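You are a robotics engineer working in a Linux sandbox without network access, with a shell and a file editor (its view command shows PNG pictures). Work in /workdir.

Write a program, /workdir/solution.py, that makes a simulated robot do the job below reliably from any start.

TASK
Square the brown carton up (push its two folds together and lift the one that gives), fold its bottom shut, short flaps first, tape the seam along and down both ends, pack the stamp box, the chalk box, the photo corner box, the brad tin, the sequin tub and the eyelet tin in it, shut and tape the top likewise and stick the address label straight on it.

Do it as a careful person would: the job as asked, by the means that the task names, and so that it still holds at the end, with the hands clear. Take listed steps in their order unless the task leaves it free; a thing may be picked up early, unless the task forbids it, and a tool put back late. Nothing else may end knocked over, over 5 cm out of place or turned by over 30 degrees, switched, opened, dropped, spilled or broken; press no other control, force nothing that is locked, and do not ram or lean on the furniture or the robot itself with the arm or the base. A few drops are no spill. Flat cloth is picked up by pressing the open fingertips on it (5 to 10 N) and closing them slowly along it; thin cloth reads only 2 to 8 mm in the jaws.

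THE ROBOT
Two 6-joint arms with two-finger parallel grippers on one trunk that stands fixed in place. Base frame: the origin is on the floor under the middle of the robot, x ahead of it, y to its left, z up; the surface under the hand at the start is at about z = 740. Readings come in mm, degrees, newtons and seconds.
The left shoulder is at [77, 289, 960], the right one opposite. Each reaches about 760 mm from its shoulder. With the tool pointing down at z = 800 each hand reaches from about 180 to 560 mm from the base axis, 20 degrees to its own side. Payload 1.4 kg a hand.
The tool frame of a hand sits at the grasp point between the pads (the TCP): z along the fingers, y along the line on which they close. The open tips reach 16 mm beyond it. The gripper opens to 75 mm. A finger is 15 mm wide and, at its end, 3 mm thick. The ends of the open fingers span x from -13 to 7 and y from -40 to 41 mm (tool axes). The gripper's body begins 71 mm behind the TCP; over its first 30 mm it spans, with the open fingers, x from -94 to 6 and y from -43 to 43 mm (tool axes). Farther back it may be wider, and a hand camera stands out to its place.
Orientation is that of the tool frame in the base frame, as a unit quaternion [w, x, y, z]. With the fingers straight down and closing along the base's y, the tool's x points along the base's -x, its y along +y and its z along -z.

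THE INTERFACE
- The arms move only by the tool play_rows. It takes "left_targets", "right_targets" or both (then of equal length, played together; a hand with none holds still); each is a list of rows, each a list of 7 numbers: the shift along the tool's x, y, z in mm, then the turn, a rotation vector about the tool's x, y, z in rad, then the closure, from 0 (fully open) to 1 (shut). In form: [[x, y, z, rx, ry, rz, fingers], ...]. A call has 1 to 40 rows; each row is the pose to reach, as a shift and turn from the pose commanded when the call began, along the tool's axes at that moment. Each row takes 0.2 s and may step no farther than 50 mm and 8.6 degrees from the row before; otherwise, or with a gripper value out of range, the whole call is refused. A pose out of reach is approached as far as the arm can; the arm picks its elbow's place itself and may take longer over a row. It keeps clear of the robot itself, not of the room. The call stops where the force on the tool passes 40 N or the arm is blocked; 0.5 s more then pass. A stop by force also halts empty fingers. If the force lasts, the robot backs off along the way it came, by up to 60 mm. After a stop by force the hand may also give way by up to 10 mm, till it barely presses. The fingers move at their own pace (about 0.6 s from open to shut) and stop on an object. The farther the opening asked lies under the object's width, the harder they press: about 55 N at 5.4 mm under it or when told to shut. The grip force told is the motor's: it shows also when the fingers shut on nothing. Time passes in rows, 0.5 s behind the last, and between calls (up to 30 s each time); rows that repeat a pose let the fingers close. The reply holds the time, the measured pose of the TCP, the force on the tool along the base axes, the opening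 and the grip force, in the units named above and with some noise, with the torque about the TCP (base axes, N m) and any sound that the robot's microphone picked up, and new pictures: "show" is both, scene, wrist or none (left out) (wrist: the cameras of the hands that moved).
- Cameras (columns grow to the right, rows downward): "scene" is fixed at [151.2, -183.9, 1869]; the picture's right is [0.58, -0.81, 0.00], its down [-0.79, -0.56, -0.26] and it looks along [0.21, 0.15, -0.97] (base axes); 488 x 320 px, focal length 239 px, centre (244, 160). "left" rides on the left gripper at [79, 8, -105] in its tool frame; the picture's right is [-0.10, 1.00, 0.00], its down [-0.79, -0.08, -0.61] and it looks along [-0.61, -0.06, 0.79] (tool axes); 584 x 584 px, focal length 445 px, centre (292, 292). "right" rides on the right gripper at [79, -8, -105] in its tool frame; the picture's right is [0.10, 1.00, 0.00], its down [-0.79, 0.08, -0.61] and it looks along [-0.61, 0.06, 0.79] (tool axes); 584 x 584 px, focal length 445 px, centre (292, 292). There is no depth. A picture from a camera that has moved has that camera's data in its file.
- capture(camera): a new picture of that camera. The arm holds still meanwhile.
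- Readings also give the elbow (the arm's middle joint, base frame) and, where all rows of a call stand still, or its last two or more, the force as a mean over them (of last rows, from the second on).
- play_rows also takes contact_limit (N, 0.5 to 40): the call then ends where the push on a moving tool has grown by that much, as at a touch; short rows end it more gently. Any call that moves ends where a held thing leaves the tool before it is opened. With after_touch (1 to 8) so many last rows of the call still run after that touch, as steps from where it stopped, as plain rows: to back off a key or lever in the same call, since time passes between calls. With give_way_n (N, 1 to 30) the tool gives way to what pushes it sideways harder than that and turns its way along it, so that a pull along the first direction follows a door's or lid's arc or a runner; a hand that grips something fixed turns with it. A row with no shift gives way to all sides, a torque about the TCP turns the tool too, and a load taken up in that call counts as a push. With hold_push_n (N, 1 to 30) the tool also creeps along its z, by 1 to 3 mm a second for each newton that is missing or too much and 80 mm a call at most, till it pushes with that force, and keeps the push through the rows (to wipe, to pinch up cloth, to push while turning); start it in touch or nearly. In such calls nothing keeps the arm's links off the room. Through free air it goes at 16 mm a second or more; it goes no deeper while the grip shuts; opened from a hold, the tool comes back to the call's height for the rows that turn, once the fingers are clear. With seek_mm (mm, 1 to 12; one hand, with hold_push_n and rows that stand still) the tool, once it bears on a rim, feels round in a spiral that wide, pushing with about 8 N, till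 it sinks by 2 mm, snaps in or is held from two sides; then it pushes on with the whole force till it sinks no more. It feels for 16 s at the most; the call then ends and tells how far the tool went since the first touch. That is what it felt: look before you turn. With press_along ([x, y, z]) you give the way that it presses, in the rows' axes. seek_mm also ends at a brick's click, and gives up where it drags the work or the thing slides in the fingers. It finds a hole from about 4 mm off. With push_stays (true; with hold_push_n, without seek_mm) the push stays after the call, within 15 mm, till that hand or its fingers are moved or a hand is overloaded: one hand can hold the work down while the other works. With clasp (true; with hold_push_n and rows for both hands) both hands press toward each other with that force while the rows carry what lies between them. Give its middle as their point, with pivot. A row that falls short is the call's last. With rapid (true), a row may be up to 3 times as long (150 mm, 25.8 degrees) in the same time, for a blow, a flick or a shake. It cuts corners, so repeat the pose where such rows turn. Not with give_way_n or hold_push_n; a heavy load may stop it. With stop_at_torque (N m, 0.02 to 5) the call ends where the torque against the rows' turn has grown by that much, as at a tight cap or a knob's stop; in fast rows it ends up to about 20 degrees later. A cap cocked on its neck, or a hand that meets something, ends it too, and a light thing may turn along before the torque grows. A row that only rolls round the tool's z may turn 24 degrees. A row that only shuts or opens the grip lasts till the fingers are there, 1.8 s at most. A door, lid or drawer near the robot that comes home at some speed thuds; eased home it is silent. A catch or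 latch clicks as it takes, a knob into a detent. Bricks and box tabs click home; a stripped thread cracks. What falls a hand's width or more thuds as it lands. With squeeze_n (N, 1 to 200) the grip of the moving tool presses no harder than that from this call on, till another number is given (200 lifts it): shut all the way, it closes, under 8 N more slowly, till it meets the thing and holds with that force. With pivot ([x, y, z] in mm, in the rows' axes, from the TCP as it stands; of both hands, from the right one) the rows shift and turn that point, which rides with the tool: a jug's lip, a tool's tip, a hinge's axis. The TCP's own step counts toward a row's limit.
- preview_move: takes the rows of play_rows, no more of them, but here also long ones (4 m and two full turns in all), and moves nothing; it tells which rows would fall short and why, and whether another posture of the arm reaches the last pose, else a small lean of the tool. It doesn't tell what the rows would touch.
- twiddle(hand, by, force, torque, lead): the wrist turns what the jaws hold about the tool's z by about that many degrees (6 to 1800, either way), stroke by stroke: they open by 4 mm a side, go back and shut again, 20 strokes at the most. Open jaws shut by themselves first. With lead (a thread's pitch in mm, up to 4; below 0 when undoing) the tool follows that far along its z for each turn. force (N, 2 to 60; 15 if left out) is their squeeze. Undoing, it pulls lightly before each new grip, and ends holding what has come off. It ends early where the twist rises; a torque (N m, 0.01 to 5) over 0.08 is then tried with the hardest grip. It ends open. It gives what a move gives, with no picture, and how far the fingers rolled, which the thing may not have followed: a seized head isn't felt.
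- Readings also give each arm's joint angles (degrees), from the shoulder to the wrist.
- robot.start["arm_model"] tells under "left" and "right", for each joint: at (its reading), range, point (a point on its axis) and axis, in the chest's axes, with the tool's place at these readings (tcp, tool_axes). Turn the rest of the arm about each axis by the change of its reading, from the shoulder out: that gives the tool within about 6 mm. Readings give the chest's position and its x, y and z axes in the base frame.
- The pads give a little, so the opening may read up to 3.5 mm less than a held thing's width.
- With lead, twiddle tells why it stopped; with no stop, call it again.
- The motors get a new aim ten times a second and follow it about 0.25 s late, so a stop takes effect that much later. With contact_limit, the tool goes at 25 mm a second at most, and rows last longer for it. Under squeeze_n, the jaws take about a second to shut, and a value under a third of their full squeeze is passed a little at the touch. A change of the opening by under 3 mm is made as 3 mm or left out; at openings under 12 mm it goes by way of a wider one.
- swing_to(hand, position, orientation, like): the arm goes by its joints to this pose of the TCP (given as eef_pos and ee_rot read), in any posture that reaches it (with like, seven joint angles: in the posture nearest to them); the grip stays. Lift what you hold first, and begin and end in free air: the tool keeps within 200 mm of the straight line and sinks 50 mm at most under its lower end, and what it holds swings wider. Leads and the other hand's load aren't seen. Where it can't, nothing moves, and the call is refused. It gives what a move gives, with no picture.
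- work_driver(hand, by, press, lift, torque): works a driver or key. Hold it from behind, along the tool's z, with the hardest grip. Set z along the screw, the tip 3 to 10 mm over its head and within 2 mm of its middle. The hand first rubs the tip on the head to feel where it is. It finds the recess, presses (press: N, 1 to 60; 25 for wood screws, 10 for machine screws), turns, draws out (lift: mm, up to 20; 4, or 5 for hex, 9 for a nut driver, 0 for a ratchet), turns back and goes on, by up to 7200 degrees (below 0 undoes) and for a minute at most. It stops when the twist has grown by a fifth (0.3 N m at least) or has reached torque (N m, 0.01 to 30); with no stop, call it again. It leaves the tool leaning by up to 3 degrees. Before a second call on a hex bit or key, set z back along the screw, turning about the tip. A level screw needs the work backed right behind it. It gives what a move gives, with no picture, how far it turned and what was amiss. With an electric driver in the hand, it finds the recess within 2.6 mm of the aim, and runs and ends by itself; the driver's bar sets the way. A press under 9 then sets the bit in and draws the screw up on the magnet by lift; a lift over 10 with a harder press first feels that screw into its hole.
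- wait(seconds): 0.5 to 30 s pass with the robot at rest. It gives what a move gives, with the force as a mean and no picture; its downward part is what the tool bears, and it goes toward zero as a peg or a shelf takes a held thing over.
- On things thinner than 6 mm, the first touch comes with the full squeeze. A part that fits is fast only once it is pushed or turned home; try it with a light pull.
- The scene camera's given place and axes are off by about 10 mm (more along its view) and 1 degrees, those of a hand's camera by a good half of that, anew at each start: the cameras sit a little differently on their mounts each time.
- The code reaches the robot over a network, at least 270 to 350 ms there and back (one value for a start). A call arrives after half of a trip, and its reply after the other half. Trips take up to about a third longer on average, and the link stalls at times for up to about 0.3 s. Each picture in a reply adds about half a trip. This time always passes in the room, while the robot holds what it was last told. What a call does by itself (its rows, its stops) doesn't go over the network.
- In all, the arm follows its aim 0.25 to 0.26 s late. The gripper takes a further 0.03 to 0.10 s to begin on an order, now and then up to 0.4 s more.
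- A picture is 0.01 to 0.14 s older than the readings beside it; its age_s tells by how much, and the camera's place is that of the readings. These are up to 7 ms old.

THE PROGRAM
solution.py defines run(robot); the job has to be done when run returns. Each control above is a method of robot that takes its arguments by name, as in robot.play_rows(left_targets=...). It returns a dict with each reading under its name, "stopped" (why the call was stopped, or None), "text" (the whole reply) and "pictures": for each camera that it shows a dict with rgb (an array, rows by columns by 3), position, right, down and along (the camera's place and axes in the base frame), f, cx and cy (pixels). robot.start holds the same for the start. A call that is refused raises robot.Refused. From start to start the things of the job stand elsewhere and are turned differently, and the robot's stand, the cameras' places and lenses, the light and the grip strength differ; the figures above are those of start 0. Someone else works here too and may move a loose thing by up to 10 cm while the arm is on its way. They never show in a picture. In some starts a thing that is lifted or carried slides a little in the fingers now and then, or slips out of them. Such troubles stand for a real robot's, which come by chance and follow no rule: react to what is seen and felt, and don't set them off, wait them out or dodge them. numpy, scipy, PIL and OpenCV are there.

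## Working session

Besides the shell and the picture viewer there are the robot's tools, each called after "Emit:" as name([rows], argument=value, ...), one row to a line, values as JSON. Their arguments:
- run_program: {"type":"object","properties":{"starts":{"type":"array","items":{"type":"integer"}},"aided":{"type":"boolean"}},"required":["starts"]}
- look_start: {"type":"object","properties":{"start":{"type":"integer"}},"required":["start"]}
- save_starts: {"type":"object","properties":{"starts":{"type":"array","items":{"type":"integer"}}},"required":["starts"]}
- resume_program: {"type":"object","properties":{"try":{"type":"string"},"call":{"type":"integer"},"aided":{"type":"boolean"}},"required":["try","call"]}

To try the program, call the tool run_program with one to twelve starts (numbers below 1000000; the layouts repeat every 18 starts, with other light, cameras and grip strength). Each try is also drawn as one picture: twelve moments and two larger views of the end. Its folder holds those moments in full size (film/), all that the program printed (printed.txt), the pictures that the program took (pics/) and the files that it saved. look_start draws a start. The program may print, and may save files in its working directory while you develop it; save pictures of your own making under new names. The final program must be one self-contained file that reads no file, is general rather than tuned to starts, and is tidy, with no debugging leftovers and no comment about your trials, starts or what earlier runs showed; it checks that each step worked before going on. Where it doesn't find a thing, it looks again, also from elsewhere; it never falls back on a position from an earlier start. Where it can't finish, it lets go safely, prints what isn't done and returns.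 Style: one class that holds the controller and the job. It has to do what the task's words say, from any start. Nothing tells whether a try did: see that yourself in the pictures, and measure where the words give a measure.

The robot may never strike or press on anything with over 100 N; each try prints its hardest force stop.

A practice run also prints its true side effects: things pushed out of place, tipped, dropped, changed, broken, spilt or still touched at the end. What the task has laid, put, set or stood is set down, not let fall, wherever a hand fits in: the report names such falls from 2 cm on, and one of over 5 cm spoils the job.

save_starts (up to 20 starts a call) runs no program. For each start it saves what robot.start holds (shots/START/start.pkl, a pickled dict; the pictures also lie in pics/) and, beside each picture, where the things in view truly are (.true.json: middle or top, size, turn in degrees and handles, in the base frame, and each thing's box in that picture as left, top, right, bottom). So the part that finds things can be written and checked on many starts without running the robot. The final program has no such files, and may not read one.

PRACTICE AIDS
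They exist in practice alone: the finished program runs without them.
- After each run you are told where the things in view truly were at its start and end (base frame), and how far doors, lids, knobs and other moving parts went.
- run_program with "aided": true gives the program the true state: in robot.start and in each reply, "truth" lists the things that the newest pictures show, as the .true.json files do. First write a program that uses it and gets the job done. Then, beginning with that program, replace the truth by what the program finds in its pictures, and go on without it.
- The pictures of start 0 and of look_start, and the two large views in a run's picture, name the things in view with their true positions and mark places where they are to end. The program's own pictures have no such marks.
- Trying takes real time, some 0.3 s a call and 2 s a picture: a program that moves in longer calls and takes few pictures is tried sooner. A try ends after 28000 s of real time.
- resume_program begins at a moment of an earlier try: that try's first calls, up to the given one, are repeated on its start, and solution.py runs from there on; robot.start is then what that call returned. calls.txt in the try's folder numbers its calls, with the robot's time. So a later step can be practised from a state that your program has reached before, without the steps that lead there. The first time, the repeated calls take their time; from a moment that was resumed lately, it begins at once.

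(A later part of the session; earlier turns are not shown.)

```bash
cd /workdir; cat src/d_motion.py src/g_handle.py
```

```text
# ---------------------------------------------------------------------- the joints

# A joint comes to rest behind its command, and yields to a load in its servo and in its gear (N mm per rad).
FRICTION_LAG = np.radians([0.28, 0.05, 1.05, 1.2, 1.0, 0.85])
DROOP = np.radians([0.0, -0.17, -0.18, 0.0, 0.0, 0.0])
BACKLASH = np.radians([0.12, 0.1, 0.04, 0.19, 0.2, 0.13])
SERVO_STIFFNESS = vec(80, 80, 80, 10, 10, 10) * 1000
GEAR_STIFFNESS = vec(570, 570, 570, 130, 130, 130) * 1000
LONGEST_LEAD = 62.0
NO_PUSH = np.zeros(3)

# What a hand is told: the TCP's place and axes, the closure, and the force that it is to exert.
Aim = namedtuple("Aim", "p R grip push", defaults=(None,) * 4)
# What a hand holds, in the tool frame: the thing's own origin and axes, its balls, its weight and where that acts.
Held = namedtuple("Held", "name width origin axes balls weight centre")
NOTHING = Held(None, 0.0, np.zeros(3), np.eye(3), NO_BALLS, 0.0, np.zeros(3))


def lag_limit(q):
    """How far a command leads a moving joint; the shoulder's friction grows with the arm's reach."""
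    lever = 5.4 * UPPER_ARM * np.sin(q[1]) + 3.7 * (FOREARM @ [np.cos(q[1] + q[2]), np.sin(q[1] + q[2])] + 20)
    return FRICTION_LAG + BACKLASH + np.radians([0, abs(lever) / 1000, 0, 0, 0, 0])


class Trouble(Exception):
    """A step of the job has failed."""


class Job:
    """The controller of both arms and the steps of the job."""

    def __init__(self, robot):
        self.robot = robot
        self.reading = dict(robot.start)
        self.random = np.random.default_rng(0)
        self.arm = dict(RATED)
        self.command = {hand: self.joints(hand) for hand in HANDS}
        self.lag = {hand: np.zeros(6) for hand in HANDS}
        self.trim = {hand: np.zeros(6) for hand in HANDS}
        self.held = {hand: NOTHING for hand in HANDS}
        self.contact = {hand: FINGERTIP for hand in HANDS}
        self.aim = {hand: Aim(*self.pose(hand), 0.0, NO_PUSH) for hand in HANDS}
        self.blocks = {"table": Block(vec(500, 0, TABLE - 100), np.eye(3), vec(900, 1500, 100))}
        self.mount, self.blind, self.cast = {}, {}, {}
        self.doubts = None
        self.mat = self.box = self.gun_home = self.label = self.taping_place = None
        self.steering = np.zeros(3)

    # ---------------------------------------------------------------- readings

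    def read_pose(self, hand):
        w, x, y, z = self.reading[hand + "_ee_rot"]
        return vec(*self.reading[hand + "_eef_pos"]), Rotation.from_quat([x, y, z, w]).as_matrix()

    def joints(self, hand):
        """The motors' angles; the tool's pose tells them more finely than their own readings."""
        q = inverse(RATED[hand], *self.read_pose(hand))[0]
        told = np.array(self.reading[hand + "_joint angles"])[[0, 1, 3, 4, 5, 6]] - [0, 0, 90, 0, 90, 0]
        told = np.radians(told * ([-1, 1, 1, 1, 1, -1] if hand == "left" else [1, 1, 1, 1, -1, 1]))
        return q if np.abs(q - told).max() < 0.004 else told

    def flex(self, hand, q):
        """How far the links sag behind the motors under their own weight and a held thing's."""
        weight, centre = self.held[hand][-2:]
        own = torques(RATED[hand], q, vec(-20, 0, -90), -8 * Z) * [0, 0, 0, 1, 1, 1] + [0, 9000 * np.sin(q[1]), 0, 0, 0, 0]
        return (own + torques(RATED[hand], q, centre, -weight * Z)) / GEAR_STIFFNESS

    def links(self, hand):
        q = self.joints(hand)
        return q + self.flex(hand, q) - BACKLASH * np.clip(self.lag[hand] / lag_limit(q), -1, 1)

    def pose(self, hand):
        """Where the tool truly is, as far as the calibration tells."""
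        return forward(self.arm[hand], self.links(hand))[:2]

    def touch_point(self, hand):
        p, R = self.pose(hand)
        return p + R @ self.contact[hand]

    def miss(self, hand):
        """From where the tool's point of contact is aimed to where it is."""
        aim = self.aim[hand]
        return self.touch_point(hand) - aim.p - aim.R @ self.contact[hand]

    def width(self, hand):
        return self.reading[hand + "_width"]

    def heard(self, sound):
        return any(sound in line for line in self.reading["text"].splitlines() if line.startswith("heard"))

    def note(self, reply):
        self.reading.update(reply)
        return reply

    def pause(self, seconds):
        for _ in range(int(np.ceil(seconds / 30))):
            self.note(self.robot.wait(seconds=min(seconds, 30)))

    # ------------------------------------------------------------------ motion

    def give(self, hand, q, lag, push):
        """The share of a push for which the command may lead the tool without counting as blocked, and that lead."""
        p, _, points, axes = forward(self.arm[hand], q)
        shares, shift = np.linspace(1, 0, 21), torques(self.arm[hand], q, self.contact[hand], push) / SERVO_STIFFNESS
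        lengths = np.linalg.norm((lag + np.outer(shares, shift)) @ cross(axes, p - points), axis=1)
        share = shares[np.argmax(lengths < LONGEST_LEAD + 3.3 * np.linalg.norm(push))]
        return share, share * shift

    def lead(self, hand, q, lag, push):
        """The command that brings the links to q against their friction, the held load and a push."""
        weight, centre = self.held[hand][-2:]
        bear = torques(self.arm[hand], q, centre, weight * Z) / SERVO_STIFFNESS
        return q - self.flex(hand, q) + lag + DROOP + self.trim[hand] + bear + self.give(hand, q, lag, push)[1]

    def anchor(self, hand):
        """Takes the place where a free hand has come to rest as its aim, so that the next move makes up for the miss."""
        q = self.links(hand)
        self.aim[hand] = Aim(*self.pose(hand), *self.aim[hand][2:])
        miss = self.command[hand] - self.lead(hand, q, self.lag[hand], self.aim[hand].push)
        self.trim[hand] = np.clip(self.trim[hand] + miss, -0.03, 0.03)

    def adopt(self, hand, command):
        self.command[hand] = command
        self.lag[hand] = np.clip(command - self.joints(hand), -lag_limit(command), lag_limit(command))
        self.trim[hand] = np.zeros(6)
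        self.aim[hand] = Aim(*self.pose(hand), self.aim[hand].grip, NO_PUSH)

    def commands(self, hand, path):
        """The command, the lag and the aim of each row of a path, after those of the present."""
        arm, lag = self.arm[hand], self.lag[hand]
        rows, before = [(self.command[hand], lag, self.aim[hand])], inverse(arm, *self.aim[hand][:2])[0]
        for aim in path:
            q, room = inverse(arm, aim.p, aim.R)
            if room < -2 or gap_to_robot(arm, arm_balls(arm, q, hand_balls(aim.grip))) < -3:
                raise Trouble(f"the {hand} hand cannot reach {np.round(aim.p)}")
            lag = np.clip(lag + 5 * (q - before), -lag_limit(q), lag_limit(q))
            rows.append((np.clip(self.lead(hand, q, lag, aim.push), *(JOINT_RANGE + [0.01, -0.01]).T), lag, aim))
            before = q
        return rows

    @staticmethod
    def split_long_rows(rows):
        split = {hand: own[:1] for hand, own in rows.items()}
        for i in range(1, len(next(iter(rows.values())))):
            parts = 1
            for hand, own in rows.items():
                (pa, Ra), (pb, Rb) = (forward(RATED[hand], own[k][0])[:2] for k in (i - 1, i))
                parts = max(parts, int(max(np.linalg.norm(pb - pa) / 47, angle_between(Ra, Rb) / 8.1)) + 1)
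            for (hand, own), k in product(rows.items(), range(1, parts + 1)):
                split[hand].append((own[i - 1][0] + (own[i][0] - own[i - 1][0]) * k / parts, *own[i][1:]))
        return split

    def play(self, paths, **options):
        """Plays aims, one a row, leading each joint by its friction and its load."""
        rows = self.split_long_rows({hand: self.commands(hand, path) for hand, path in paths.items()})
        for first in range(1, len(next(iter(rows.values()))), 40):
            targets = {}
            for hand, own in rows.items():
                p0, R0 = forward(RATED[hand], self.command[hand])[:2]
                poses = [(*forward(RATED[hand], command)[:2], aim.grip) for command, _, aim in own[first:first + 40]]
                targets[hand + "_targets"] = [[*(p - p0) @ R0, *rotvec(R0.T @ R), grip] for p, R, grip in poses]
            try:
                reply = self.note(self.robot.play_rows(**targets, **options))
            except self.robot.Refused as refusal:
                raise Trouble(f"a move was refused ({refusal})")
            short = re.search(r"out of reach.*?row (\d+)", reply["text"])
            stop = reply["stopped"] or short and "a pose was out of reach"
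            for hand, own in rows.items():
                played = own[first - 1:first + 40]
                self.command[hand], self.lag[hand], self.aim[hand] = played[-1]
                if stop:
                    self.recover_command(hand, played[int(short[1]) - 1:][:2] if short else played)
            if stop:
                for hand in HANDS if "now the measured one" in reply["text"] else ():
                    self.adopt(hand, self.joints(hand))
                raise Trouble(f"a move was stopped ({stop})")

    def recover_command(self, hand, played):
        """After a stop the command lies on the rows' line, as far along as the tool got."""
        here = self.read_pose(hand)

        def distance(row):
            p, R = forward(RATED[hand], row[0])[:2]
            return np.hypot(np.linalg.norm(p - here[0]), angle_between(R, here[1]))
        line = [(a[0] + part * (b[0] - a[0]), b[2]) for a, b in zip(played, played[1:]) for part in np.linspace(0, 1, 25)]
        command, self.aim[hand] = min(line, key=distance)
        self.adopt(hand, command)

    def move(self, ways, speed=150.0, rest=1, arcs=False, exact=False, **options):
        """Moves each hand through its waypoints (the fields of Aim; None keeps a value), all hands together.

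        The way between two waypoints is straight, or with arcs straight in the joints' angles.
        With exact, the hands begin in free air and make up for what they have missed so far.
        """
        for hand in ways if exact else ():
            self.anchor(hand)
        now, paths = {hand: self.aim[hand] for hand in ways}, {hand: [] for hand in ways}
        for i in range(max(len(way) for way in ways.values())):
            goal, steps = {}, 1
            for hand, way in ways.items():
                a = now[hand]
                b = goal[hand] = Aim(*(old if new is None else new for old, new in zip(a, Aim(*way[min(i, len(way) - 1)]))))
                length = max(np.linalg.norm(b.p - a.p), 5 * angle_between(b.R, a.R) * min(1.0, speed / 100))
                steps = max(steps, int(np.ceil(max(length / (0.2 * speed), np.linalg.norm(b.push - a.push) / 3))))
            for hand in ways:
                a, b, arm = now[hand], goal[hand], self.arm[hand]
                qa, qb, twist = inverse(arm, a.p, a.R)[0], inverse(arm, b.p, b.R)[0], np.degrees(rotvec(b.R @ a.R.T))
                for part in np.arange(1, steps + 1) / steps:
                    straight = a.p + part * (b.p - a.p), turn(twist, part) @ a.R
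                    pose = forward(arm, qa + part * (qb - qa))[:2] if arcs and part < 1 else straight
                    paths[hand].append(Aim(*pose, b.grip, a.push + part * (b.push - a.push)))
            now = goal
        self.play({hand: path + path[-1:] * rest for hand, path in paths.items()}, **options)

    def go(self, hand, *waypoints, **options):
        self.move({hand: waypoints}, **options)

    def both(self, *stages, **options):
        """Moves the hands together through stages, each of which holds the left one's aim and the right one's."""
        self.move(dict(zip(HANDS, zip(*stages))), **options)

    def grip(self, hand, closure, **options):
        self.go(hand, Aim(grip=closure), rest=5, **options)

    # -------------------------------------------------------------- free space

    def body(self, hand):
        aim = self.aim[hand]
        tool = np.vstack([hand_balls(aim.grip), self.held[hand].balls])
        return arm_balls(self.arm[hand], inverse(self.arm[hand], aim.p, aim.R)[0], tool)

    def obstacles(self, ignore=()):
        return stacked([block for name, block in self.blocks.items() if not name.startswith(ignore)])

    def gauge(self, hand, grip, ignore=(), alone=False):
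        """A function of a hand's joint angles that tells how clear it is of all things and, unless alone, of the other arm."""
        own, theirs = np.vstack([hand_balls(grip), self.held[hand].balls]), self.body(OTHER[hand])
        blocks = self.obstacles(ignore)

        def gap(q):
            balls = arm_balls(self.arm[hand], q, own)
            return min(gap_to_blocks(balls, blocks), gap_to_robot(self.arm[hand], balls), np.inf if alone else gap_between(balls, theirs) - 15)
        return gap

    def room(self, hand, grip, ignore=(), alone=False):
        """A function of a hand's pose that tells the room around it; below 0 where it touches or is out of reach."""
        gap = self.gauge(hand, grip, ignore, alone)

        def room(p, R, *_):
            q, reach = inverse(self.arm[hand], p, R)
            return min(gap(q), 3 * reach) if reach > 0 else 3 * reach - 10
        return room

    def travel(self, hand, p, R, grip=None, speed=200.0):
        """Takes a hand through free air to a pose, round whatever is in the way; its fingers open only there."""
        arm, now = self.arm[hand], self.aim[hand]
        grip = now.grip if grip is None else grip
        start, (goal, reach) = inverse(arm, now.p, now.R)[0], inverse(arm, p, R)
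        if reach < 0:
            raise Trouble(f"the {hand} hand cannot reach {np.round(p)}")
        way = find_way(start, goal, self.gauge(hand, now.grip), self.random)
        if way is None:
            raise Trouble(f"the {hand} hand finds no way to {np.round(p)}")
        self.trim[hand] = np.zeros(6)
        waypoints = [Aim(*forward(arm, q)[:2], max(grip, now.grip), NO_PUSH) for q in way[1:]]
        self.go(hand, *waypoints, Aim(grip=grip), speed=speed, rest=4 if grip < now.grip else 2, arcs=True)

    # ------------------------------------------------------- taking and putting

    def hold(self, hand, name, origin, axes, balls, weight, centre):
        """Notes what a hand holds, from the thing's own frame in the tool frame and its balls and weight in that frame."""
        self.held[hand] = Held(name, self.width(hand), origin, axes, moved(balls, origin, axes), weight, origin + axes @ centre)
        self.blocks.pop(name, None)

    def carrier(self, name):
        return next((hand for hand in HANDS if self.held[hand].name == name), None)

    def approach(self, name, plan, grip):
        """Brings open fingers round a thing. The plan gives the hand and its pose; it is made anew where the thing is seen to have moved."""
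        if name not in self.blocks:
            self.search(name)
        for _ in range(4):
            (hand, p, R), before = plan(), self.blocks[name]
            self.rest(OTHER[hand])
            self.travel(hand, p + 70 * Z, R, grip)
            if not self.find(name, [self.snap(hand)]):
                self.search(name)
            now = self.blocks[name]
            shift, twist = (now.centre - before.centre) * [1, 1, 0], wrap(yaw_of(now) - yaw_of(before), 180)
            if np.linalg.norm(shift) < 8 and abs(twist) < 6 and np.linalg.norm(self.aim[hand].p - p - 70 * Z) < 1:
                p, R = before.centre + shift + turn(Z, twist) @ (p - before.centre), turn(Z, twist) @ R
                self.go(hand, Aim(p + 30 * Z, R), speed=70, rest=3, exact=True)
                self.go(hand, Aim(p), speed=50, rest=3, exact=True)
                if np.linalg.norm(self.miss(hand)) > 9:
                    raise Trouble(f"the fingers do not get round the {name}")
                return hand
        raise Trouble(f"the {name} does not stay in its place")

    def seize(self, hand, name, width, force):
        self.grip(hand, 1.0, squeeze_n=force)
        if not -7 < self.width(hand) - width < 4:
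            raise Trouble(f"the {name} is not between the fingers")

    def release(self, hand, grip):
        self.held[hand] = self.held[hand]._replace(weight=0.0)
        self.grip(hand, grip, squeeze_n=200)
        self.held[hand], self.contact[hand] = NOTHING, FINGERTIP

    # The items.

    @staticmethod
    def item_grasp(name, centre, yaw, tilt):
        item, R = ITEMS[name], down(yaw, tilt)
        pads = centre + (item.size[2] / 2 - 12) * Z + (8 * np.tan(np.radians(tilt)) - item.behind) * heading(yaw)
        return pads - 12 * R[:, 2], R

    def grasp_rooms(self, hand, name):
        """A function of an item's middle and the tool's yaw and tilt that yields the room on the way down to it."""
        grip = opening(ITEMS[name].size[1] + 24)
        room, over_table = self.room(hand, grip, (name, "table"), True), self.room(hand, grip, (name,), True)

        def rooms(*grasp):
            p, R = self.item_grasp(name, *grasp)
            yield over_table(p, R) + 10
            yield from (room(p + up * Z, R) for up in (0, 70, 35))
        return rooms

    def plan_grasp(self, name, block):
        """The hand, yaw and tilt for taking an item, as near as can be to the tilt that packs it level; and their room."""
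        rooms = {hand: self.grasp_rooms(hand, name) for hand in HANDS}
        yaws = range(-180, 180, 10) if is_round(name) else (yaw_of(block), yaw_of(block) + 180)
        options = [(0.25 * abs(tilt - ITEMS[name].tilt) + 6 * (SIDE[hand] * (block.centre[1] - 100) < 0), (hand, yaw, tilt))
                   for hand in HANDS for yaw in yaws for tilt in range(-12, 61, 3)]
        return roomiest(options, lambda grasp: rooms[grasp[0]](block.centre, *grasp[1:]), 14)

    def table_room(self, name, block, spaces=(), slack=0.0):
        """How clear a thing that lay like that would be of the others, of some spaces and, with some slack, of the table's edge."""
        rim, others = footprint_balls(block), [block for key, block in self.blocks.items() if not key.startswith((name, "table"))]
        return min(gap_to_blocks(rim, stacked([*others, *spaces])), rim[:, 0].min() - self.mat[0] + EDGE_BEFORE_MAT + slack)

    def shift_item(self, name):
        """Drags an item under two fingertips to a place where the fingers can get round it."""
        block, grip = self.blocks[name], opening(14)
        rooms = {hand: self.room(hand, grip, (name,), True) for hand in HANDS}
        shifted = lambda shift: block._replace(centre=block.centre + shift)

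        def aim(yaw, tilt, shift, push=NO_PUSH):
            return Aim(tip_at(block.centre + block.half[2] * Z + shift, down(yaw, tilt)), down(yaw, tilt), grip, push)

        def plan_press(shift):
            options = [(0.1 * abs(tilt), (hand, yaw, tilt)) for hand in HANDS for yaw in range(-120, 121, 20) for tilt in range(-20, 46, 5)]
            return roomiest(options, lambda way: (rooms[way[0]](*aim(*way[1:], at)) for at in (0, shift, 45 * Z, shift + 45 * Z)), 14)

        def shift_rooms(shift):
            yield from (self.table_room(name, shifted(part * shift)) + 12 * (1 - part) for part in (1, 0.7, 0.4))
            yield self.plan_grasp(name, shifted(shift))[1]
            yield plan_press(shift)[1]
        options = [(0.04 * length, length * heading(way)) for length in (45, 70, 100, 130) for way in range(0, 360, 20)]
        shift, room = roomiest(options, shift_rooms, 14)
        if room < 1:
            raise Trouble(f"the {name} is out of reach")
        hand, *lean = plan_press(shift)[0]
        self.rest(OTHER[hand])
        self.travel(hand, *aim(*lean, 45 * Z)[:3])
        self.go(hand, aim(*lean, 4 * Z), aim(*lean, 0, -3 * Z), speed=60, exact=True)
        self.go(hand, *[aim(*lean, part * shift, unit(shift) - 3 * Z) for part in (0.2, 1)], speed=40, rest=2)
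        self.go(hand, aim(*lean, shift), aim(*lean, shift + 45 * Z), speed=80)
        self.blocks[name] = shifted(shift)
        self.search(name)

    def reach_for(self, name):
        """The hand, yaw and tilt for taking an item, which is first dragged clear where it must be."""
        if name not in self.blocks:
            self.search(name)
        for _ in range(3):
            grasp, room = self.plan_grasp(name, self.blocks[name])
            if room > 3:
                return grasp
            self.shift_item(name)
        raise Trouble(f"the {name} is out of reach")

    def take_item(self, name):
        """Lifts an item, and gives the hand and its tilt."""
        def plan():
            hand, *lean = self.reach_for(name)
            return hand, *self.item_grasp(name, self.blocks[name].centre, *lean)
        hand, width = self.carrier(name), ITEMS[name].size[1]
        if not hand:
            hand = self.approach(name, plan, opening(width + 24))
            self.seize(hand, name, width, 25)
            p, R = self.pose(hand)
            axes = R.T @ frame(Z, cross(R[:, 1], Z))
            self.hold(hand, name, (self.blocks[name].centre - p) @ R * [1, 0, 1], axes, item_balls(name), 0.6, np.zeros(3))
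            self.go(hand, Aim(self.aim[hand].p + 70 * Z), speed=100)
        return hand, np.degrees(np.arcsin(self.held[hand].axes[2, 0]))

    def set_item_down(self, hand, place, yaw, tilt):
        """Lowers the held item, as level as the room allows, to a place on the table or on the carton's floor."""
        held = self.held[hand]
        size = ITEMS[held.name].size
        grip = opening(size[1] + 8)
        room = self.room(hand, grip, ("table",))

        def lowest(x):
            R = down(yaw + x[0], x[1], x[2])
            height = abs(x[3]) + 6 - ((held.balls[:, :3] - held.origin) @ R[2]).min()
            return place + vec(x[4], x[5], height) - R @ held.origin, R, height - size[2] / 2

        def merit(x):
            p, R, fall = lowest(x)
            return min(room(p, R), 7) - 0.2 * fall - 0.4 * max(0, fall - 16) - 0.3 * np.hypot(*x[4:]) - (0.02 if is_round(held.name) else 0.15) * abs(x[0])
        best = best_climb(merit, [(0, tilt, side, 8, 0, 0) for side in (0, -22, 22)], (6, 6, 8, 5, 4, 4), self.random, 18)[0]
        way, last = [lowest(best)[:2]], np.r_[lowest(best)[0][:2], best[:3]]
        while way[-1][0][2] < place[2] + (70 if place[2] < MAT_TOP + 1 else 225):
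            pose = lambda x: (vec(*x[:2], way[-1][0][2] + 25), down(yaw + x[2], *x[3:]))
            last = climb(lambda x: min(room(*pose(x)), 25) - 0.012 * ((x - last) ** 2).sum(), last, (4, 4, 3, 4, 4), self.random, 8)[0]
            way.append(pose(last))
        if min(room(*pose) for pose in way) < -1:
            raise Trouble(f"there is no room for the {held.name}")
        self.travel(hand, *way[-1], speed=150)
        for i in range(len(way) - 2, -1, -2):
            self.go(hand, *way[max(i - 1, 0):i + 1][::-1], speed=60, rest=3, exact=True)
            if np.linalg.norm(self.miss(hand)) > 14:
                raise Trouble(f"the {held.name} is caught on its way down")
        self.release(hand, grip)
        self.blocks[held.name] = Block(place + vec(*best[4:], size[2] / 2), turn(Z, yaw + best[0]), size / 2)
        self.go(hand, *way[1:], speed=80)

    def set_aside(self, name):
        """Puts an item on a free place beside the working space, from which it can be taken with the tilt for packing."""
        hand, tilt = self.take_item(name)
        item, rooms, spaces = ITEMS[name], self.grasp_rooms(hand, name), self.working_space()

        def place_rooms(option):
            centre, yaw = option
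            yield self.table_room(name, Block(centre, turn(Z, yaw), item.size / 2), spaces) / 2.5
            yield from rooms(centre, yaw, tilt)
            yield from rooms(centre, yaw, item.tilt)
        places = cuboid(range(220, 640, 20), SIDE[hand] * np.arange(230, 620, 20), (TABLE + item.size[2] / 2,))
        options = [(0.01 * abs(abs(centre[1]) - 330), (centre, yaw)) for centre in places for yaw in range(-120, 121, 30)]
        (centre, yaw), room = roomiest(options, place_rooms, 14)
        if room < 2:
            raise Trouble(f"there is no free place for the {name}")
        self.set_item_down(hand, vec(*centre[:2], TABLE), yaw, tilt)

    def working_space(self):
        """The strip of table on which the carton is worked; while it is flat, also its way there and the room for bracing it."""
        space = [Block(vec(500, 55, TABLE), np.eye(3), vec(400, 245, 50))]
        if self.box.skew < 45:
            space.append(Block(vec(self.squaring_place()[0], 300, TABLE), np.eye(3), vec(110, 55, 50)))
            space += [Block(vec(x, y, TABLE), turn(Z, yaw), vec(200, 145, 50)) for x, y, yaw in np.linspace(self.box[:3], self.squaring_place(), 5)]
        return space

    def clear_away(self, name):
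        if name not in self.blocks or gap_to_blocks(footprint_balls(self.blocks[name]), stacked(self.working_space())) < 0:
            self.set_aside(name)

    # The tape gun. For taping the hand holds it reversed, with the camera over the roll.

    @staticmethod
    def gun_grasp(place, reverse):
        R = turn(Z, place[2])
        return vec(*place[:2], GUN_HEIGHT) + R @ (vec(25, 0, -9) if reverse else vec(15, 0, -8)), R @ down(180 * reverse)

    def take_gun(self, reverse):
        if not self.carrier("gun"):
            self.approach("gun", lambda: ("left", *self.gun_grasp(gun_place(self.blocks["gun"]), reverse)), 0.2)
            self.seize("left", "gun", 20, 200)
            place, (p, R) = gun_place(self.blocks["gun"]), self.pose("left")
            self.hold_gun((vec(*place[:2], GUN_HEIGHT) - p) @ R * [1, 0, 1], down(180 * reverse).T)
            self.go("left", Aim(self.aim["left"].p + 70 * Z), speed=100)

    def hold_gun(self, origin, axes):
        self.hold("left", "gun", origin, axes, GUN_BALLS, *GUN_WEIGHT)
        self.contact["left"] = origin + axes @ ROLLER

    def lay_gun(self, place):
        held = self.held["left"]
        R = turn(Z, place[2]) @ held.axes.T
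        p = vec(*place[:2], GUN_HEIGHT) - R @ held.origin
        self.travel("left", p + 50 * Z, R, speed=150)
        self.go("left", Aim(p + 2 * Z), speed=60, exact=True)
        self.held["left"] = held._replace(weight=0.0)
        self.go("left", Aim(p - 2 * Z), speed=40)
        self.release("left", 0.2)
        self.blocks["gun"] = gun_block(*place)
        self.go("left", Aim(p + 70 * Z), speed=100)

    def parking_place(self):
        """A free place beside the working space where the left hand can take the gun either way round."""
        room = self.room("left", 0.2, ("gun", "table"), True)

        def rooms(place):
            yield from (room(p + up * Z, R) for p, R in (self.gun_grasp(place, way) for way in (True, False)) for up in (0, 70))
            yield self.table_room("gun", gun_block(*place), self.working_space()) / 2.5 + 6
        places = cuboid(range(260, 500, 10), range(400, 560, 15), range(70, 131, 10))
        return roomiest([(0.02 * np.linalg.norm(place - [330, 450, 90]), place) for place in places], rooms, 25)[0]

    def park_gun(self):
        self.take_gun(False)
        self.lay_gun(self.parking_place())

    def return_gun(self):
        """Lays the gun where it was found, or as near to that as there is room."""
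        self.take_gun(False)
        room = self.room("left", 0.2, ("table",), True)

        def rooms(place):
            yield from (room(p + up * Z, R) for p, R in [self.gun_grasp(place, False)] for up in (0, 70))
            yield self.table_room("gun", gun_block(*place), slack=30) + 8
        shifts = cuboid(range(-20, 21, 10), range(-20, 21, 10), (-5, 0, 5))
        self.lay_gun(roomiest([(0.2 * np.linalg.norm(shift * [1, 1, 3]), self.gun_home + shift) for shift in shifts], rooms, 15)[0])
```

```bash
cd /workdir; cat src/j_tape.py src/i_flaps.py
```

```text
    # ---------------------------------------------------------------- the tape

    def roller_aim(self, box, along, up, pitch, push=0.0, press=0.0):
        """The left hand's aim, by where the gun's roller is along a carton's seam and over its top."""
        seam, R = heading(box.yaw), turn(Z, box.yaw) @ turn(-Y, pitch) @ turn(X, -90) @ self.held["left"].axes.T
        return Aim(top_of(box) + along * seam + up * Z - R @ self.contact["left"], R, 1.0, push * seam - press * Z)

    @staticmethod
    def holding_aim(box, along, yaw, tilt, up, press=0.0, grip=0.4):
        """The right hand's aim for holding both long flaps down, and with them the carton."""
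        R = down(box.yaw + yaw, tilt)
        return Aim(tip_at(top_of(box) + along * heading(box.yaw) + up * Z, R), R, grip, -press * Z)

    @staticmethod
    def bracing_aim(box, out, push=0.0):
        """The right hand's aim for bracing the near end."""
        seam, R = heading(box.yaw), down(box.yaw + 45, 55)
        return Aim(tip_at(top_of(box) - (114 + out) * seam - 40 * Z, R), R, 1.0, push * seam)

    def pushing(self, hand, aim, blocks):
        """For an aim: the arm's room, its balls as it stands and as it is commanded, and the share of the push that it can give."""
        arm = self.arm[hand]
        q, reach = inverse(arm, aim.p, aim.R)
        lag = lag_limit(q) * np.sign(torques(arm, q, self.contact[hand], aim.push))
        command = self.lead(hand, q, lag, aim.push)
        balls = arm_balls(arm, q, np.vstack([hand_balls(aim.grip), self.held[hand].balls]))
        led = arm_balls(RATED[hand], command, hand_balls(aim.grip))
        room = min(2 * reach, 2 * joint_room(command), gap_to_robot(arm, balls), gap_to_robot(RATED[hand], led), gap_to_blocks(balls, blocks))
        return room, balls, led, self.give(hand, q, lag, aim.push)[0]

    def plan_taping(self, starts, leeway):
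        """The carton's place, within a leeway of some starts; where and how the right hand holds it; and the gun's first pitch."""
        blocks, homes = self.obstacles(("box",)), [gun_block(*self.gun_home)] if leeway and self.box.lower[1] > 45 else []

        def score(x):
            box, pitch = self.box._replace(x=x[0], y=x[1], yaw=x[2]), x[6]
            holder, bracer = (self.pushing("right", aim, blocks) for aim in (self.holding_aim(box, *x[3:6], 4, 17), self.bracing_aim(box, 24)))
            rooms = [25, holder[0], bracer[0], 50 * holder[3] - 22, self.table_room("box", plan_of(box), homes, 45)]
            near = (-145, -46, pitch), (-126, -46, pitch, 6), (-121, 12, pitch, 2.5, -1), (-80, 12, pitch, 0, 7)
            far = (120, 10, -147, 0, 5), (126, -15, -147, -6), (126, -46, -147, -6), (150, -46, -122)
            for (_, theirs, led, _), steps in ((holder, near), (bracer, far)):
                for room, balls, own, _ in (self.pushing("left", self.roller_aim(box, *step), blocks) for step in steps):
                    rooms += [room, gap_between(balls, theirs) - 10, gap_between(own, led) - 20]
            awkward = np.maximum([abs(x[4]) - 55, x[3] - 80, 15 - x[3], x[5] - 62, -88 - pitch, pitch + 70], 0).sum()
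            return min(rooms) - awkward - 0.03 * (x[3] + np.linalg.norm(x[:3] - self.work_place(22)))
        spread = (leeway, 1.5 * leeway, 0.4 * leeway, 20, 12, 8, 6)
        best, room = best_climb(score, [(*start, 45, 45, 50, -80) for start in starts], spread, self.random, 18, 25)
        if room < -10:
            raise Trouble("there is no room for taping")
        return best

    def choose_taping_place(self):
        twin = copy(self)
        twin.held, twin.contact, twin.blocks = dict(self.held), dict(self.contact), dict(self.blocks)
        twin.hold_gun(vec(-25, 0, -9), down(180).T)
        self.taping_place = twin.plan_taping([self.work_place(yaw) + shift for yaw, shift in ((20, 0), (32, 40 * X), (36, 50 * Y))], 22)[:3]

    def roller(self):
        """Where the gun's roller is: along and across the seam, and over the carton's top."""
        return (self.touch_point("left") - top_of(self.box)) @ turn(Z, self.box.yaw)

    def roll(self, free, along, up, *how, helper=None):
        """Rolls the gun a step on; what the roller misses in the free directions is made up in the next step."""
        aim = self.roller_aim(self.box, along, up, *how)
        ways = {"left": [aim._replace(p=aim.p + turn(Z, self.box.yaw) @ (free * self.steering))]}
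        self.move({**ways, "right": [helper]} if helper else ways, speed=35, rest=2)
        self.steering = np.clip(free * (self.steering + 0.8 * (vec(along, 0, up) - self.roller())), -25, 25)

    def follow_near_end(self, push):
        """Notes how far the roller has pushed the carton along."""
        x, y, _ = self.box[:3] + (self.roller()[0] + 126 - 0.7 * push) * heading(self.box.yaw)
        self.set_box(self.box._replace(x=x, y=y))

    def start_tape(self, pitch):
        """Presses the roller on the near wall till the tape is heard to take; it does only on the seam, and the gun may droop in the fingers."""
        gun = self.held["left"]
        for droop in (4, 13, -5, 21):
            self.contact["left"], self.steering = gun.origin + gun.axes @ (ROLLER - droop * Z), np.zeros(3)
            self.go("left", self.roller_aim(self.box, -137, -44, pitch), speed=40, rest=3, exact=True)
            self.roll(Y + Z, -131, -44, pitch)
            for up, push in ((-44, 3), (-44, 5), (-43, 6.5), (-39, 6.5)):
                self.roll(Y + Z, -124, up, pitch, push)
                if self.heard("rip"):
                    return self.follow_near_end(push)
            self.follow_near_end(push)
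            self.go("left", self.roller_aim(self.box, -128, -44, pitch), self.roller_aim(self.box, -143, -44, pitch), speed=40)
        raise Trouble("the tape does not stick")

    def tape_near_end(self):
        """Holds the flaps shut, sticks the tape's end on the near wall and rolls it up and over the edge."""
        *_, along, yaw, tilt, pitch = self.plan_taping([self.box[:3]], 0)
        hold = partial(self.holding_aim, self.box, along, yaw, tilt)
        self.travel("left", *self.roller_aim(self.box, -145, -44, pitch)[:3])
        self.travel("right", *hold(75, 0, 0.0)[:3])
        self.go("right", hold(40, 2, 0.0), hold(20, 7, 0.0), hold(10, 9, 0.0), hold(4, 11), hold(4, 17), speed=60, rest=4)
        if self.miss("right")[2] > 3:
            raise Trouble("the flaps do not go down")
        self.start_tape(pitch)
        for up in (-32, -18, -6):
            self.roll(Y, -123, up, pitch, 5)
        if self.roller()[2] < -6:
            self.follow_near_end(5)
        for up in (4, 10, 16, 22):
            self.roll(Y, -121, up, pitch, 2.5)
            if self.roller()[0] > -116 and self.roller()[2] > 4:
                break
        self.roll(Y, -105, 12, pitch, 1, 5, helper=hold(4, 12))
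        self.roll(X + Y, -80, 12, pitch, 0, 7, helper=hold(4, 8))
        self.go("right", hold(4, 5), hold(10), hold(110), speed=60, rest=3)
        self.rest("right")

    def tape_top(self):
        """Rolls along the seam, leaning the gun ever farther so that its blade clears the far edge, till the roller drops over it."""
        silent = 0
        for along in range(-60, 81, 20):
            self.roll(X + Y, along, 12, np.interp(along, (-60, 80), (-92, -142)), 0, 7)
            silent = 0 if self.heard("rip") else silent + 1
            if silent > 1 or self.roller()[2] < -6:
                raise Trouble("the tape does not run out along the seam")
        self.doubts = [self.box]
        self.set_box(self.box._replace(upper=SHUT))
        self.travel("right", *self.bracing_aim(self.box, 22)[:3])
        for along in (94, 104, 110, 116, 121, 126, 131, 136):
            self.roll(X + Y, along, 10, -147, 0, 4.5)
            if self.roller()[2] < 2:
                return

    def tape_far_end(self):
        """Rolls down the far wall against the right hand's brace, and tips the blade into the tape."""
        brace = partial(self.bracing_aim, self.box)
        self.steering = np.zeros(3)
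        self.roll(Y, 126, -10, -147, -3, helper=brace(0, 3))
        self.roll(Y + Z, 124, -12, -147, -6.5, helper=brace(0, 6.5))
        for up in (-23, -34, -44):
            self.roll(Y + Z, 124, up, -147, -6.5)
        self.roll(Y + Z, 124, -45, -147, -3.5, helper=brace(0, 3.5))
        for pitch in range(-142, -100, 5):
            self.roll(Y + Z, 124, -45, pitch, -3.5)
            if self.heard("snap"):
                break
        self.both(*[(self.roller_aim(self.box, 124 + out, -45, pitch), brace(out)) for out in (0, 25)], speed=60)

    def bare_length(self):
        """How much of the seam, and of the walls for 36 mm under its ends, is seen to be without tape."""
        way = np.r_[-150:-122:4, -104:105:4, 126:151:4]
        down_wall, R = np.maximum(np.abs(way) - 114, 0), turn(Z, self.box.yaw)
        points = top_of(self.box) + np.outer(np.clip(way, -114, 114), R[:, 0]) - np.outer(down_wall, Z)
        normals = np.where(down_wall[:, None] > 0, np.outer(np.sign(way), R[:, 0]), Z)
        sights = [("right", points[0], 300, self.box.yaw + 20, 50), ("left", points[-1], 280, self.box.yaw - 125, 40)]
        views, contrast = [self.look(*sight) for sight in sights], np.full(len(way), -np.inf)
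        for view in views:
            a, b, c, d = (self.redness_at(view, points + across * R[:, 1], normals) for across in (-42, -8, 8, 42))
            contrast = np.fmax(contrast, np.minimum(b, c) - np.fmin(a, d))
        return 4 * np.sum(np.isfinite(contrast) & (contrast < 4.5))

    def tape_seam(self):
        """Tapes the seam in one pass. After a failed pass the gun is taken anew and the carton is put back in its place."""
        if self.carrier("gun"):
            self.lay_gun(self.parking_place())
            self.inspect(self.box._replace(upper=HALF_SHUT), self.box._replace(upper=SHUT))
        self.set_box(facing(self.box, self.taping_place[2]))
        if np.any(np.abs(self.box[:3] - self.taping_place) > (25, 25, 8)):
            self.turn_over(Y, np.zeros(3), self.taping_place, 0)
        self.set_box(self.box._replace(upper=HALF_SHUT))
        self.doubts = [self.box._replace(upper=SHUT)]
        self.take_gun(True)
        self.tape_near_end()
        self.tape_top()
        self.tape_far_end()
        self.rest("right")
        self.lay_gun(self.parking_place())
        self.inspect()
        if self.bare_length() > 8:
            raise Trouble("the tape has a gap")

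    # --------------------------------------------------------------- the flaps

    def plan_pinch(self, sides, states):
        """How a hand can take one of some flaps by its faces and follow it through states of the carton.

        Gives the hand, a function for its aim in the state of a number, and the room that it has.
        """
        solids = [panels(state) for state in states]
        clear = {hand: self.room(hand, 0.4, ("box",), True) for hand in HANDS}
        others = {side: [stacked([block for name, block in blocks.items() if not name.endswith(str(side))]) for blocks in solids] for side in sides}

        def aim(grasp, number, grip=1.0, back=0.0, press=0.0):
            _, side, yaw, tilt, along = grasp
            flap = solids[number][f"box upper {side}"]
            R = flap.axes @ down(yaw, tilt)
            return Aim(flap.centre + flap.axes @ vec(0, along * (flap.half[1] - 18), 15) - back * R[:, 2], R, grip, -press * Z)

        def rooms(grasp):
            for number, back in [(0, 60), (-1, 60)] + [(number, 0) for number in range(0, len(states), 2)]:
                p, R = aim(grasp, number, 1.0, back)[:2]
                yield clear[grasp[0]](p, R)
                yield 3 * gap_to_blocks(moved(hand_balls(0.4), p, R), others[grasp[1]][number])
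        grasps = product(HANDS, sides, (-90, 90), (0, 15, 30, 45, 60), (-1, -0.6, -0.3, 0, 0.3, 0.6, 1))
        grasp, room = roomiest([(0.1 * abs(grasp[3] - 35) + 2.5 * abs(grasp[4]), grasp) for grasp in grasps], rooms, 40)
        return grasp[0], lambda *how: aim(grasp, *how), room

    def pinch(self, hand, aim, room):
        if room < 0:
            raise Trouble("no hand reaches the flap")
        self.rest(OTHER[hand])
        self.contact[hand] = np.zeros(3)
        self.travel(hand, *aim(0, 0.4, 60)[:3])
        self.go(hand, aim(0, 0.4), speed=80, exact=True)
        self.grip(hand, 1.0, squeeze_n=200)
        if not 1.2 < self.width(hand) < 7:
            raise Trouble("the flap is not between the fingers")

    def unpinch(self, hand, aim):
        self.grip(hand, 0.5)
        self.go(hand, aim, speed=100)
        self.contact[hand] = FINGERTIP

    def drag(self, place):
        """Drags the standing carton by a long flap to a place; either end of its seam may come to point that way."""
        for _ in range(5):
            self.set_box(facing(self.box, place[2]))
            start = vec(*self.box[:3])
            if np.all(np.abs(place - start) < (12, 12, 4)):
                return
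            for part in (1, 0.5):
                states = [self.box._replace(x=x, y=y, yaw=yaw) for x, y, yaw in np.linspace(start, start + part * (place - start), 9)]
                hand, aim, room = self.plan_pinch((1, 3), states)
                if room > 10:
                    break
            self.pinch(hand, aim, room)
            self.doubts = states[4::4]
            self.go(hand, *[aim(number) for number in range(1, 9)], speed=70, rest=2)
            self.set_box(states[-1])
            self.unpinch(hand, aim(8, 0.5, 60))
            self.inspect()
        raise Trouble("the carton does not follow the fingers")

    def plan_bend(self, box, side, angle):
        return self.plan_pinch([side], [folded(box, [side], part) for part in np.linspace(box.upper[side], angle, 7)])

    def bend(self, side, angle, press):
        """Bends a flap by its faces while pressing the carton down, and tells whether it gave; a blocked flap prises the fingers open."""
        hand, aim, room = self.plan_bend(self.box, side, angle)
        self.pinch(hand, aim, room)
        before = self.box
        self.set_box(folded(before, [side], 0.4 * angle))
        self.go(hand, *[aim(number, 1.0, 0, press) for number in range(7)], speed=60, rest=3)
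        gave = self.width(hand) < 12
        if gave and self.miss(hand)[2] > 8:
            self.go(hand, aim(6, 1.0, 0, 1.7 * press), rest=3)
        self.go(hand, aim(4, 1.0, 0, 0.4 * press), aim(2), speed=60)
        self.unpinch(hand, aim(2, 0.5, 60))
        if not gave:
            self.set_box(before)
        return gave

    def crease(self, sides):
        """Bends flaps half way in, one by one, and tells whether they gave; after that they fold without pushing the carton away."""
        for _ in range(2):
            fresh = [side for side in sides if self.box.upper[side] < 8]
            if fresh:
                gave = all(self.bend(side, CREASE, 7) for side in fresh)
                self.inspect()
                if not gave:
                    return False
        return True

    def flap_aim(self, side, angle, R, radius, off=0.0, push=0.0):
        """Shut fingertips on the outer face of a flap that is folded by an angle."""
        flap = panels(folded(self.box, [side], angle))[f"box upper {side}"]
        return Aim(tip_at(flap.centre + flap.axes @ vec(4 + off, 0, radius - FLAP / 2), R), R, 1.0, -push * flap.axes[:, 0])

    def fold_short_flaps(self):
        """Bends both short flaps far into the carton and keeps them there till they have set."""
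        self.set_box(facing(self.box, -60))
        if np.any(np.abs(vec(*self.box[:3]) - self.work_place(-60)) > (25, 30, 10)):
            self.drag(self.work_place(-60))
        if not self.crease([0, 2]):
            for side in (1, 3):
                self.bend(side, -25, 2)
                self.inspect()
            raise Trouble("a long flap stood in the way of a short one")

        def aim(hand, swing, angle, off=0.0, push=0.0):
            lean = np.interp(angle, (0, 90, 120, 150), (50, 45, 38, 24))
            R = turn(Z, self.box.yaw + 90 + swing) @ frame(vec(0.1, -SIDE[hand] * sin(lean), -cos(lean)), SIDE[hand] * Y)
            return self.flap_aim(1 + SIDE[hand], angle, R, 58, off, push)
        swings, options = {}, [(0.7 * abs(swing), swing) for swing in range(-30, 31, 5)]
        for hand in HANDS:
            room = self.room(hand, 1.0, ("box",), True)
            swings[hand] = roomiest(options, lambda swing: (room(*aim(hand, swing, *step)) for step in ((5, 18), (55, 60), (150,))), 50)[0]
        stage = lambda *how: [aim(hand, swings[hand], *how) for hand in HANDS]
        self.begin(stage(min(self.box.upper[::2]) - 8, 18))
        self.doubts = [folded(self.box, [0, 2], 87)]
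        self.both(*[stage(angle) for angle in np.linspace(min(self.box.upper[::2]) - 8, 148, 11)], speed=80, rest=2, exact=True)
        for push in range(1, 7):
            if np.mean([self.flap_angle(hand, 1 + SIDE[hand]) for hand in HANDS]) < 142:
                self.both(stage(148, 0, push), rest=3)
        self.pause(15)
        self.both(*[stage(angle) for angle in np.linspace(148, 75, 5)], stage(55, 60), speed=80)
        self.inspect(*self.doubts, self.box)
        if min(self.box.upper[::2]) < 60:
            raise Trouble("the short flaps spring back too far")
        self.choose_taping_place()

    def flap_angle(self, hand, side):
        """How far a flap is folded if the hand's fingertips lie on it."""
        flap = panels(folded(self.box, [side], 0))[f"box upper {side}"]
        out, _, up = (self.touch_point(hand) - flap.centre) @ flap.axes + FLAP / 2 * Z
        return np.degrees(np.arctan2(-out, up) + 4 / np.hypot(out, up))

    def fold_long_flaps(self):
        """Brings the carton to where it will be taped, and presses both long flaps shut; they stay more than half folded."""
        x, y, yaw = self.taping_place
        there = facing(self.box, yaw)._replace(x=x, y=y, yaw=yaw)
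        if any(there.upper[side] < 8 and self.plan_bend(there, side, CREASE)[2] < 12 for side in (1, 3)):
            self.drag(self.work_place(10))
            self.crease([1, 3])
        self.drag(self.taping_place)
        self.crease([1, 3])

        def aim(hand, yaw, tilt, angle, push=0.0, off=0.0):
            R = down(self.box.yaw + yaw, tilt, -SIDE[hand] * np.interp(angle, (0, 90), (40, 30)))
            return self.flap_aim(2 - SIDE[hand], angle, R, 68, off, push)
        leans, options = {}, [(0.5 * abs(yaw) + 0.5 * abs(tilt - 30), (yaw, tilt)) for yaw in range(-40, 41, 10) for tilt in range(10, 56, 5)]
        for hand in HANDS:
            room = self.room(hand, 1.0, ("box",), True)
            leans[hand] = roomiest(options, lambda lean: (room(*aim(hand, *lean, *step)) for step in ((5, 0, 25), (30, 0, 50), (90,))), 60)[0]
        stages = lambda *steps: [[aim(hand, *leans[hand], *step) for hand in HANDS] for step in steps]
        angle, push = min(self.box.upper[1::2]), 4.0
        self.begin(*stages((angle - 6, 0, 25)))
        self.doubts = [folded(self.box, [1, 3], 53)]
        self.both(*stages((angle - 4,)), speed=50, rest=2, exact=True)
        while angle < 86 and push < 12:
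            self.both(*stages((min(angle + 14, 92), push)), speed=40, rest=3)
            before, angle = angle, np.mean([self.flap_angle(hand, 2 - SIDE[hand]) for hand in HANDS])
            push += 1.0 * (angle < before + 7)
        self.pause(10)
        self.both(*stages((70, 3), (45,), (30, 0, 50)), speed=60)
        self.inspect(*self.doubts, self.box)
        if min(self.box.upper[1::2]) < 42:
            raise Trouble("the long flaps spring back too far")
```

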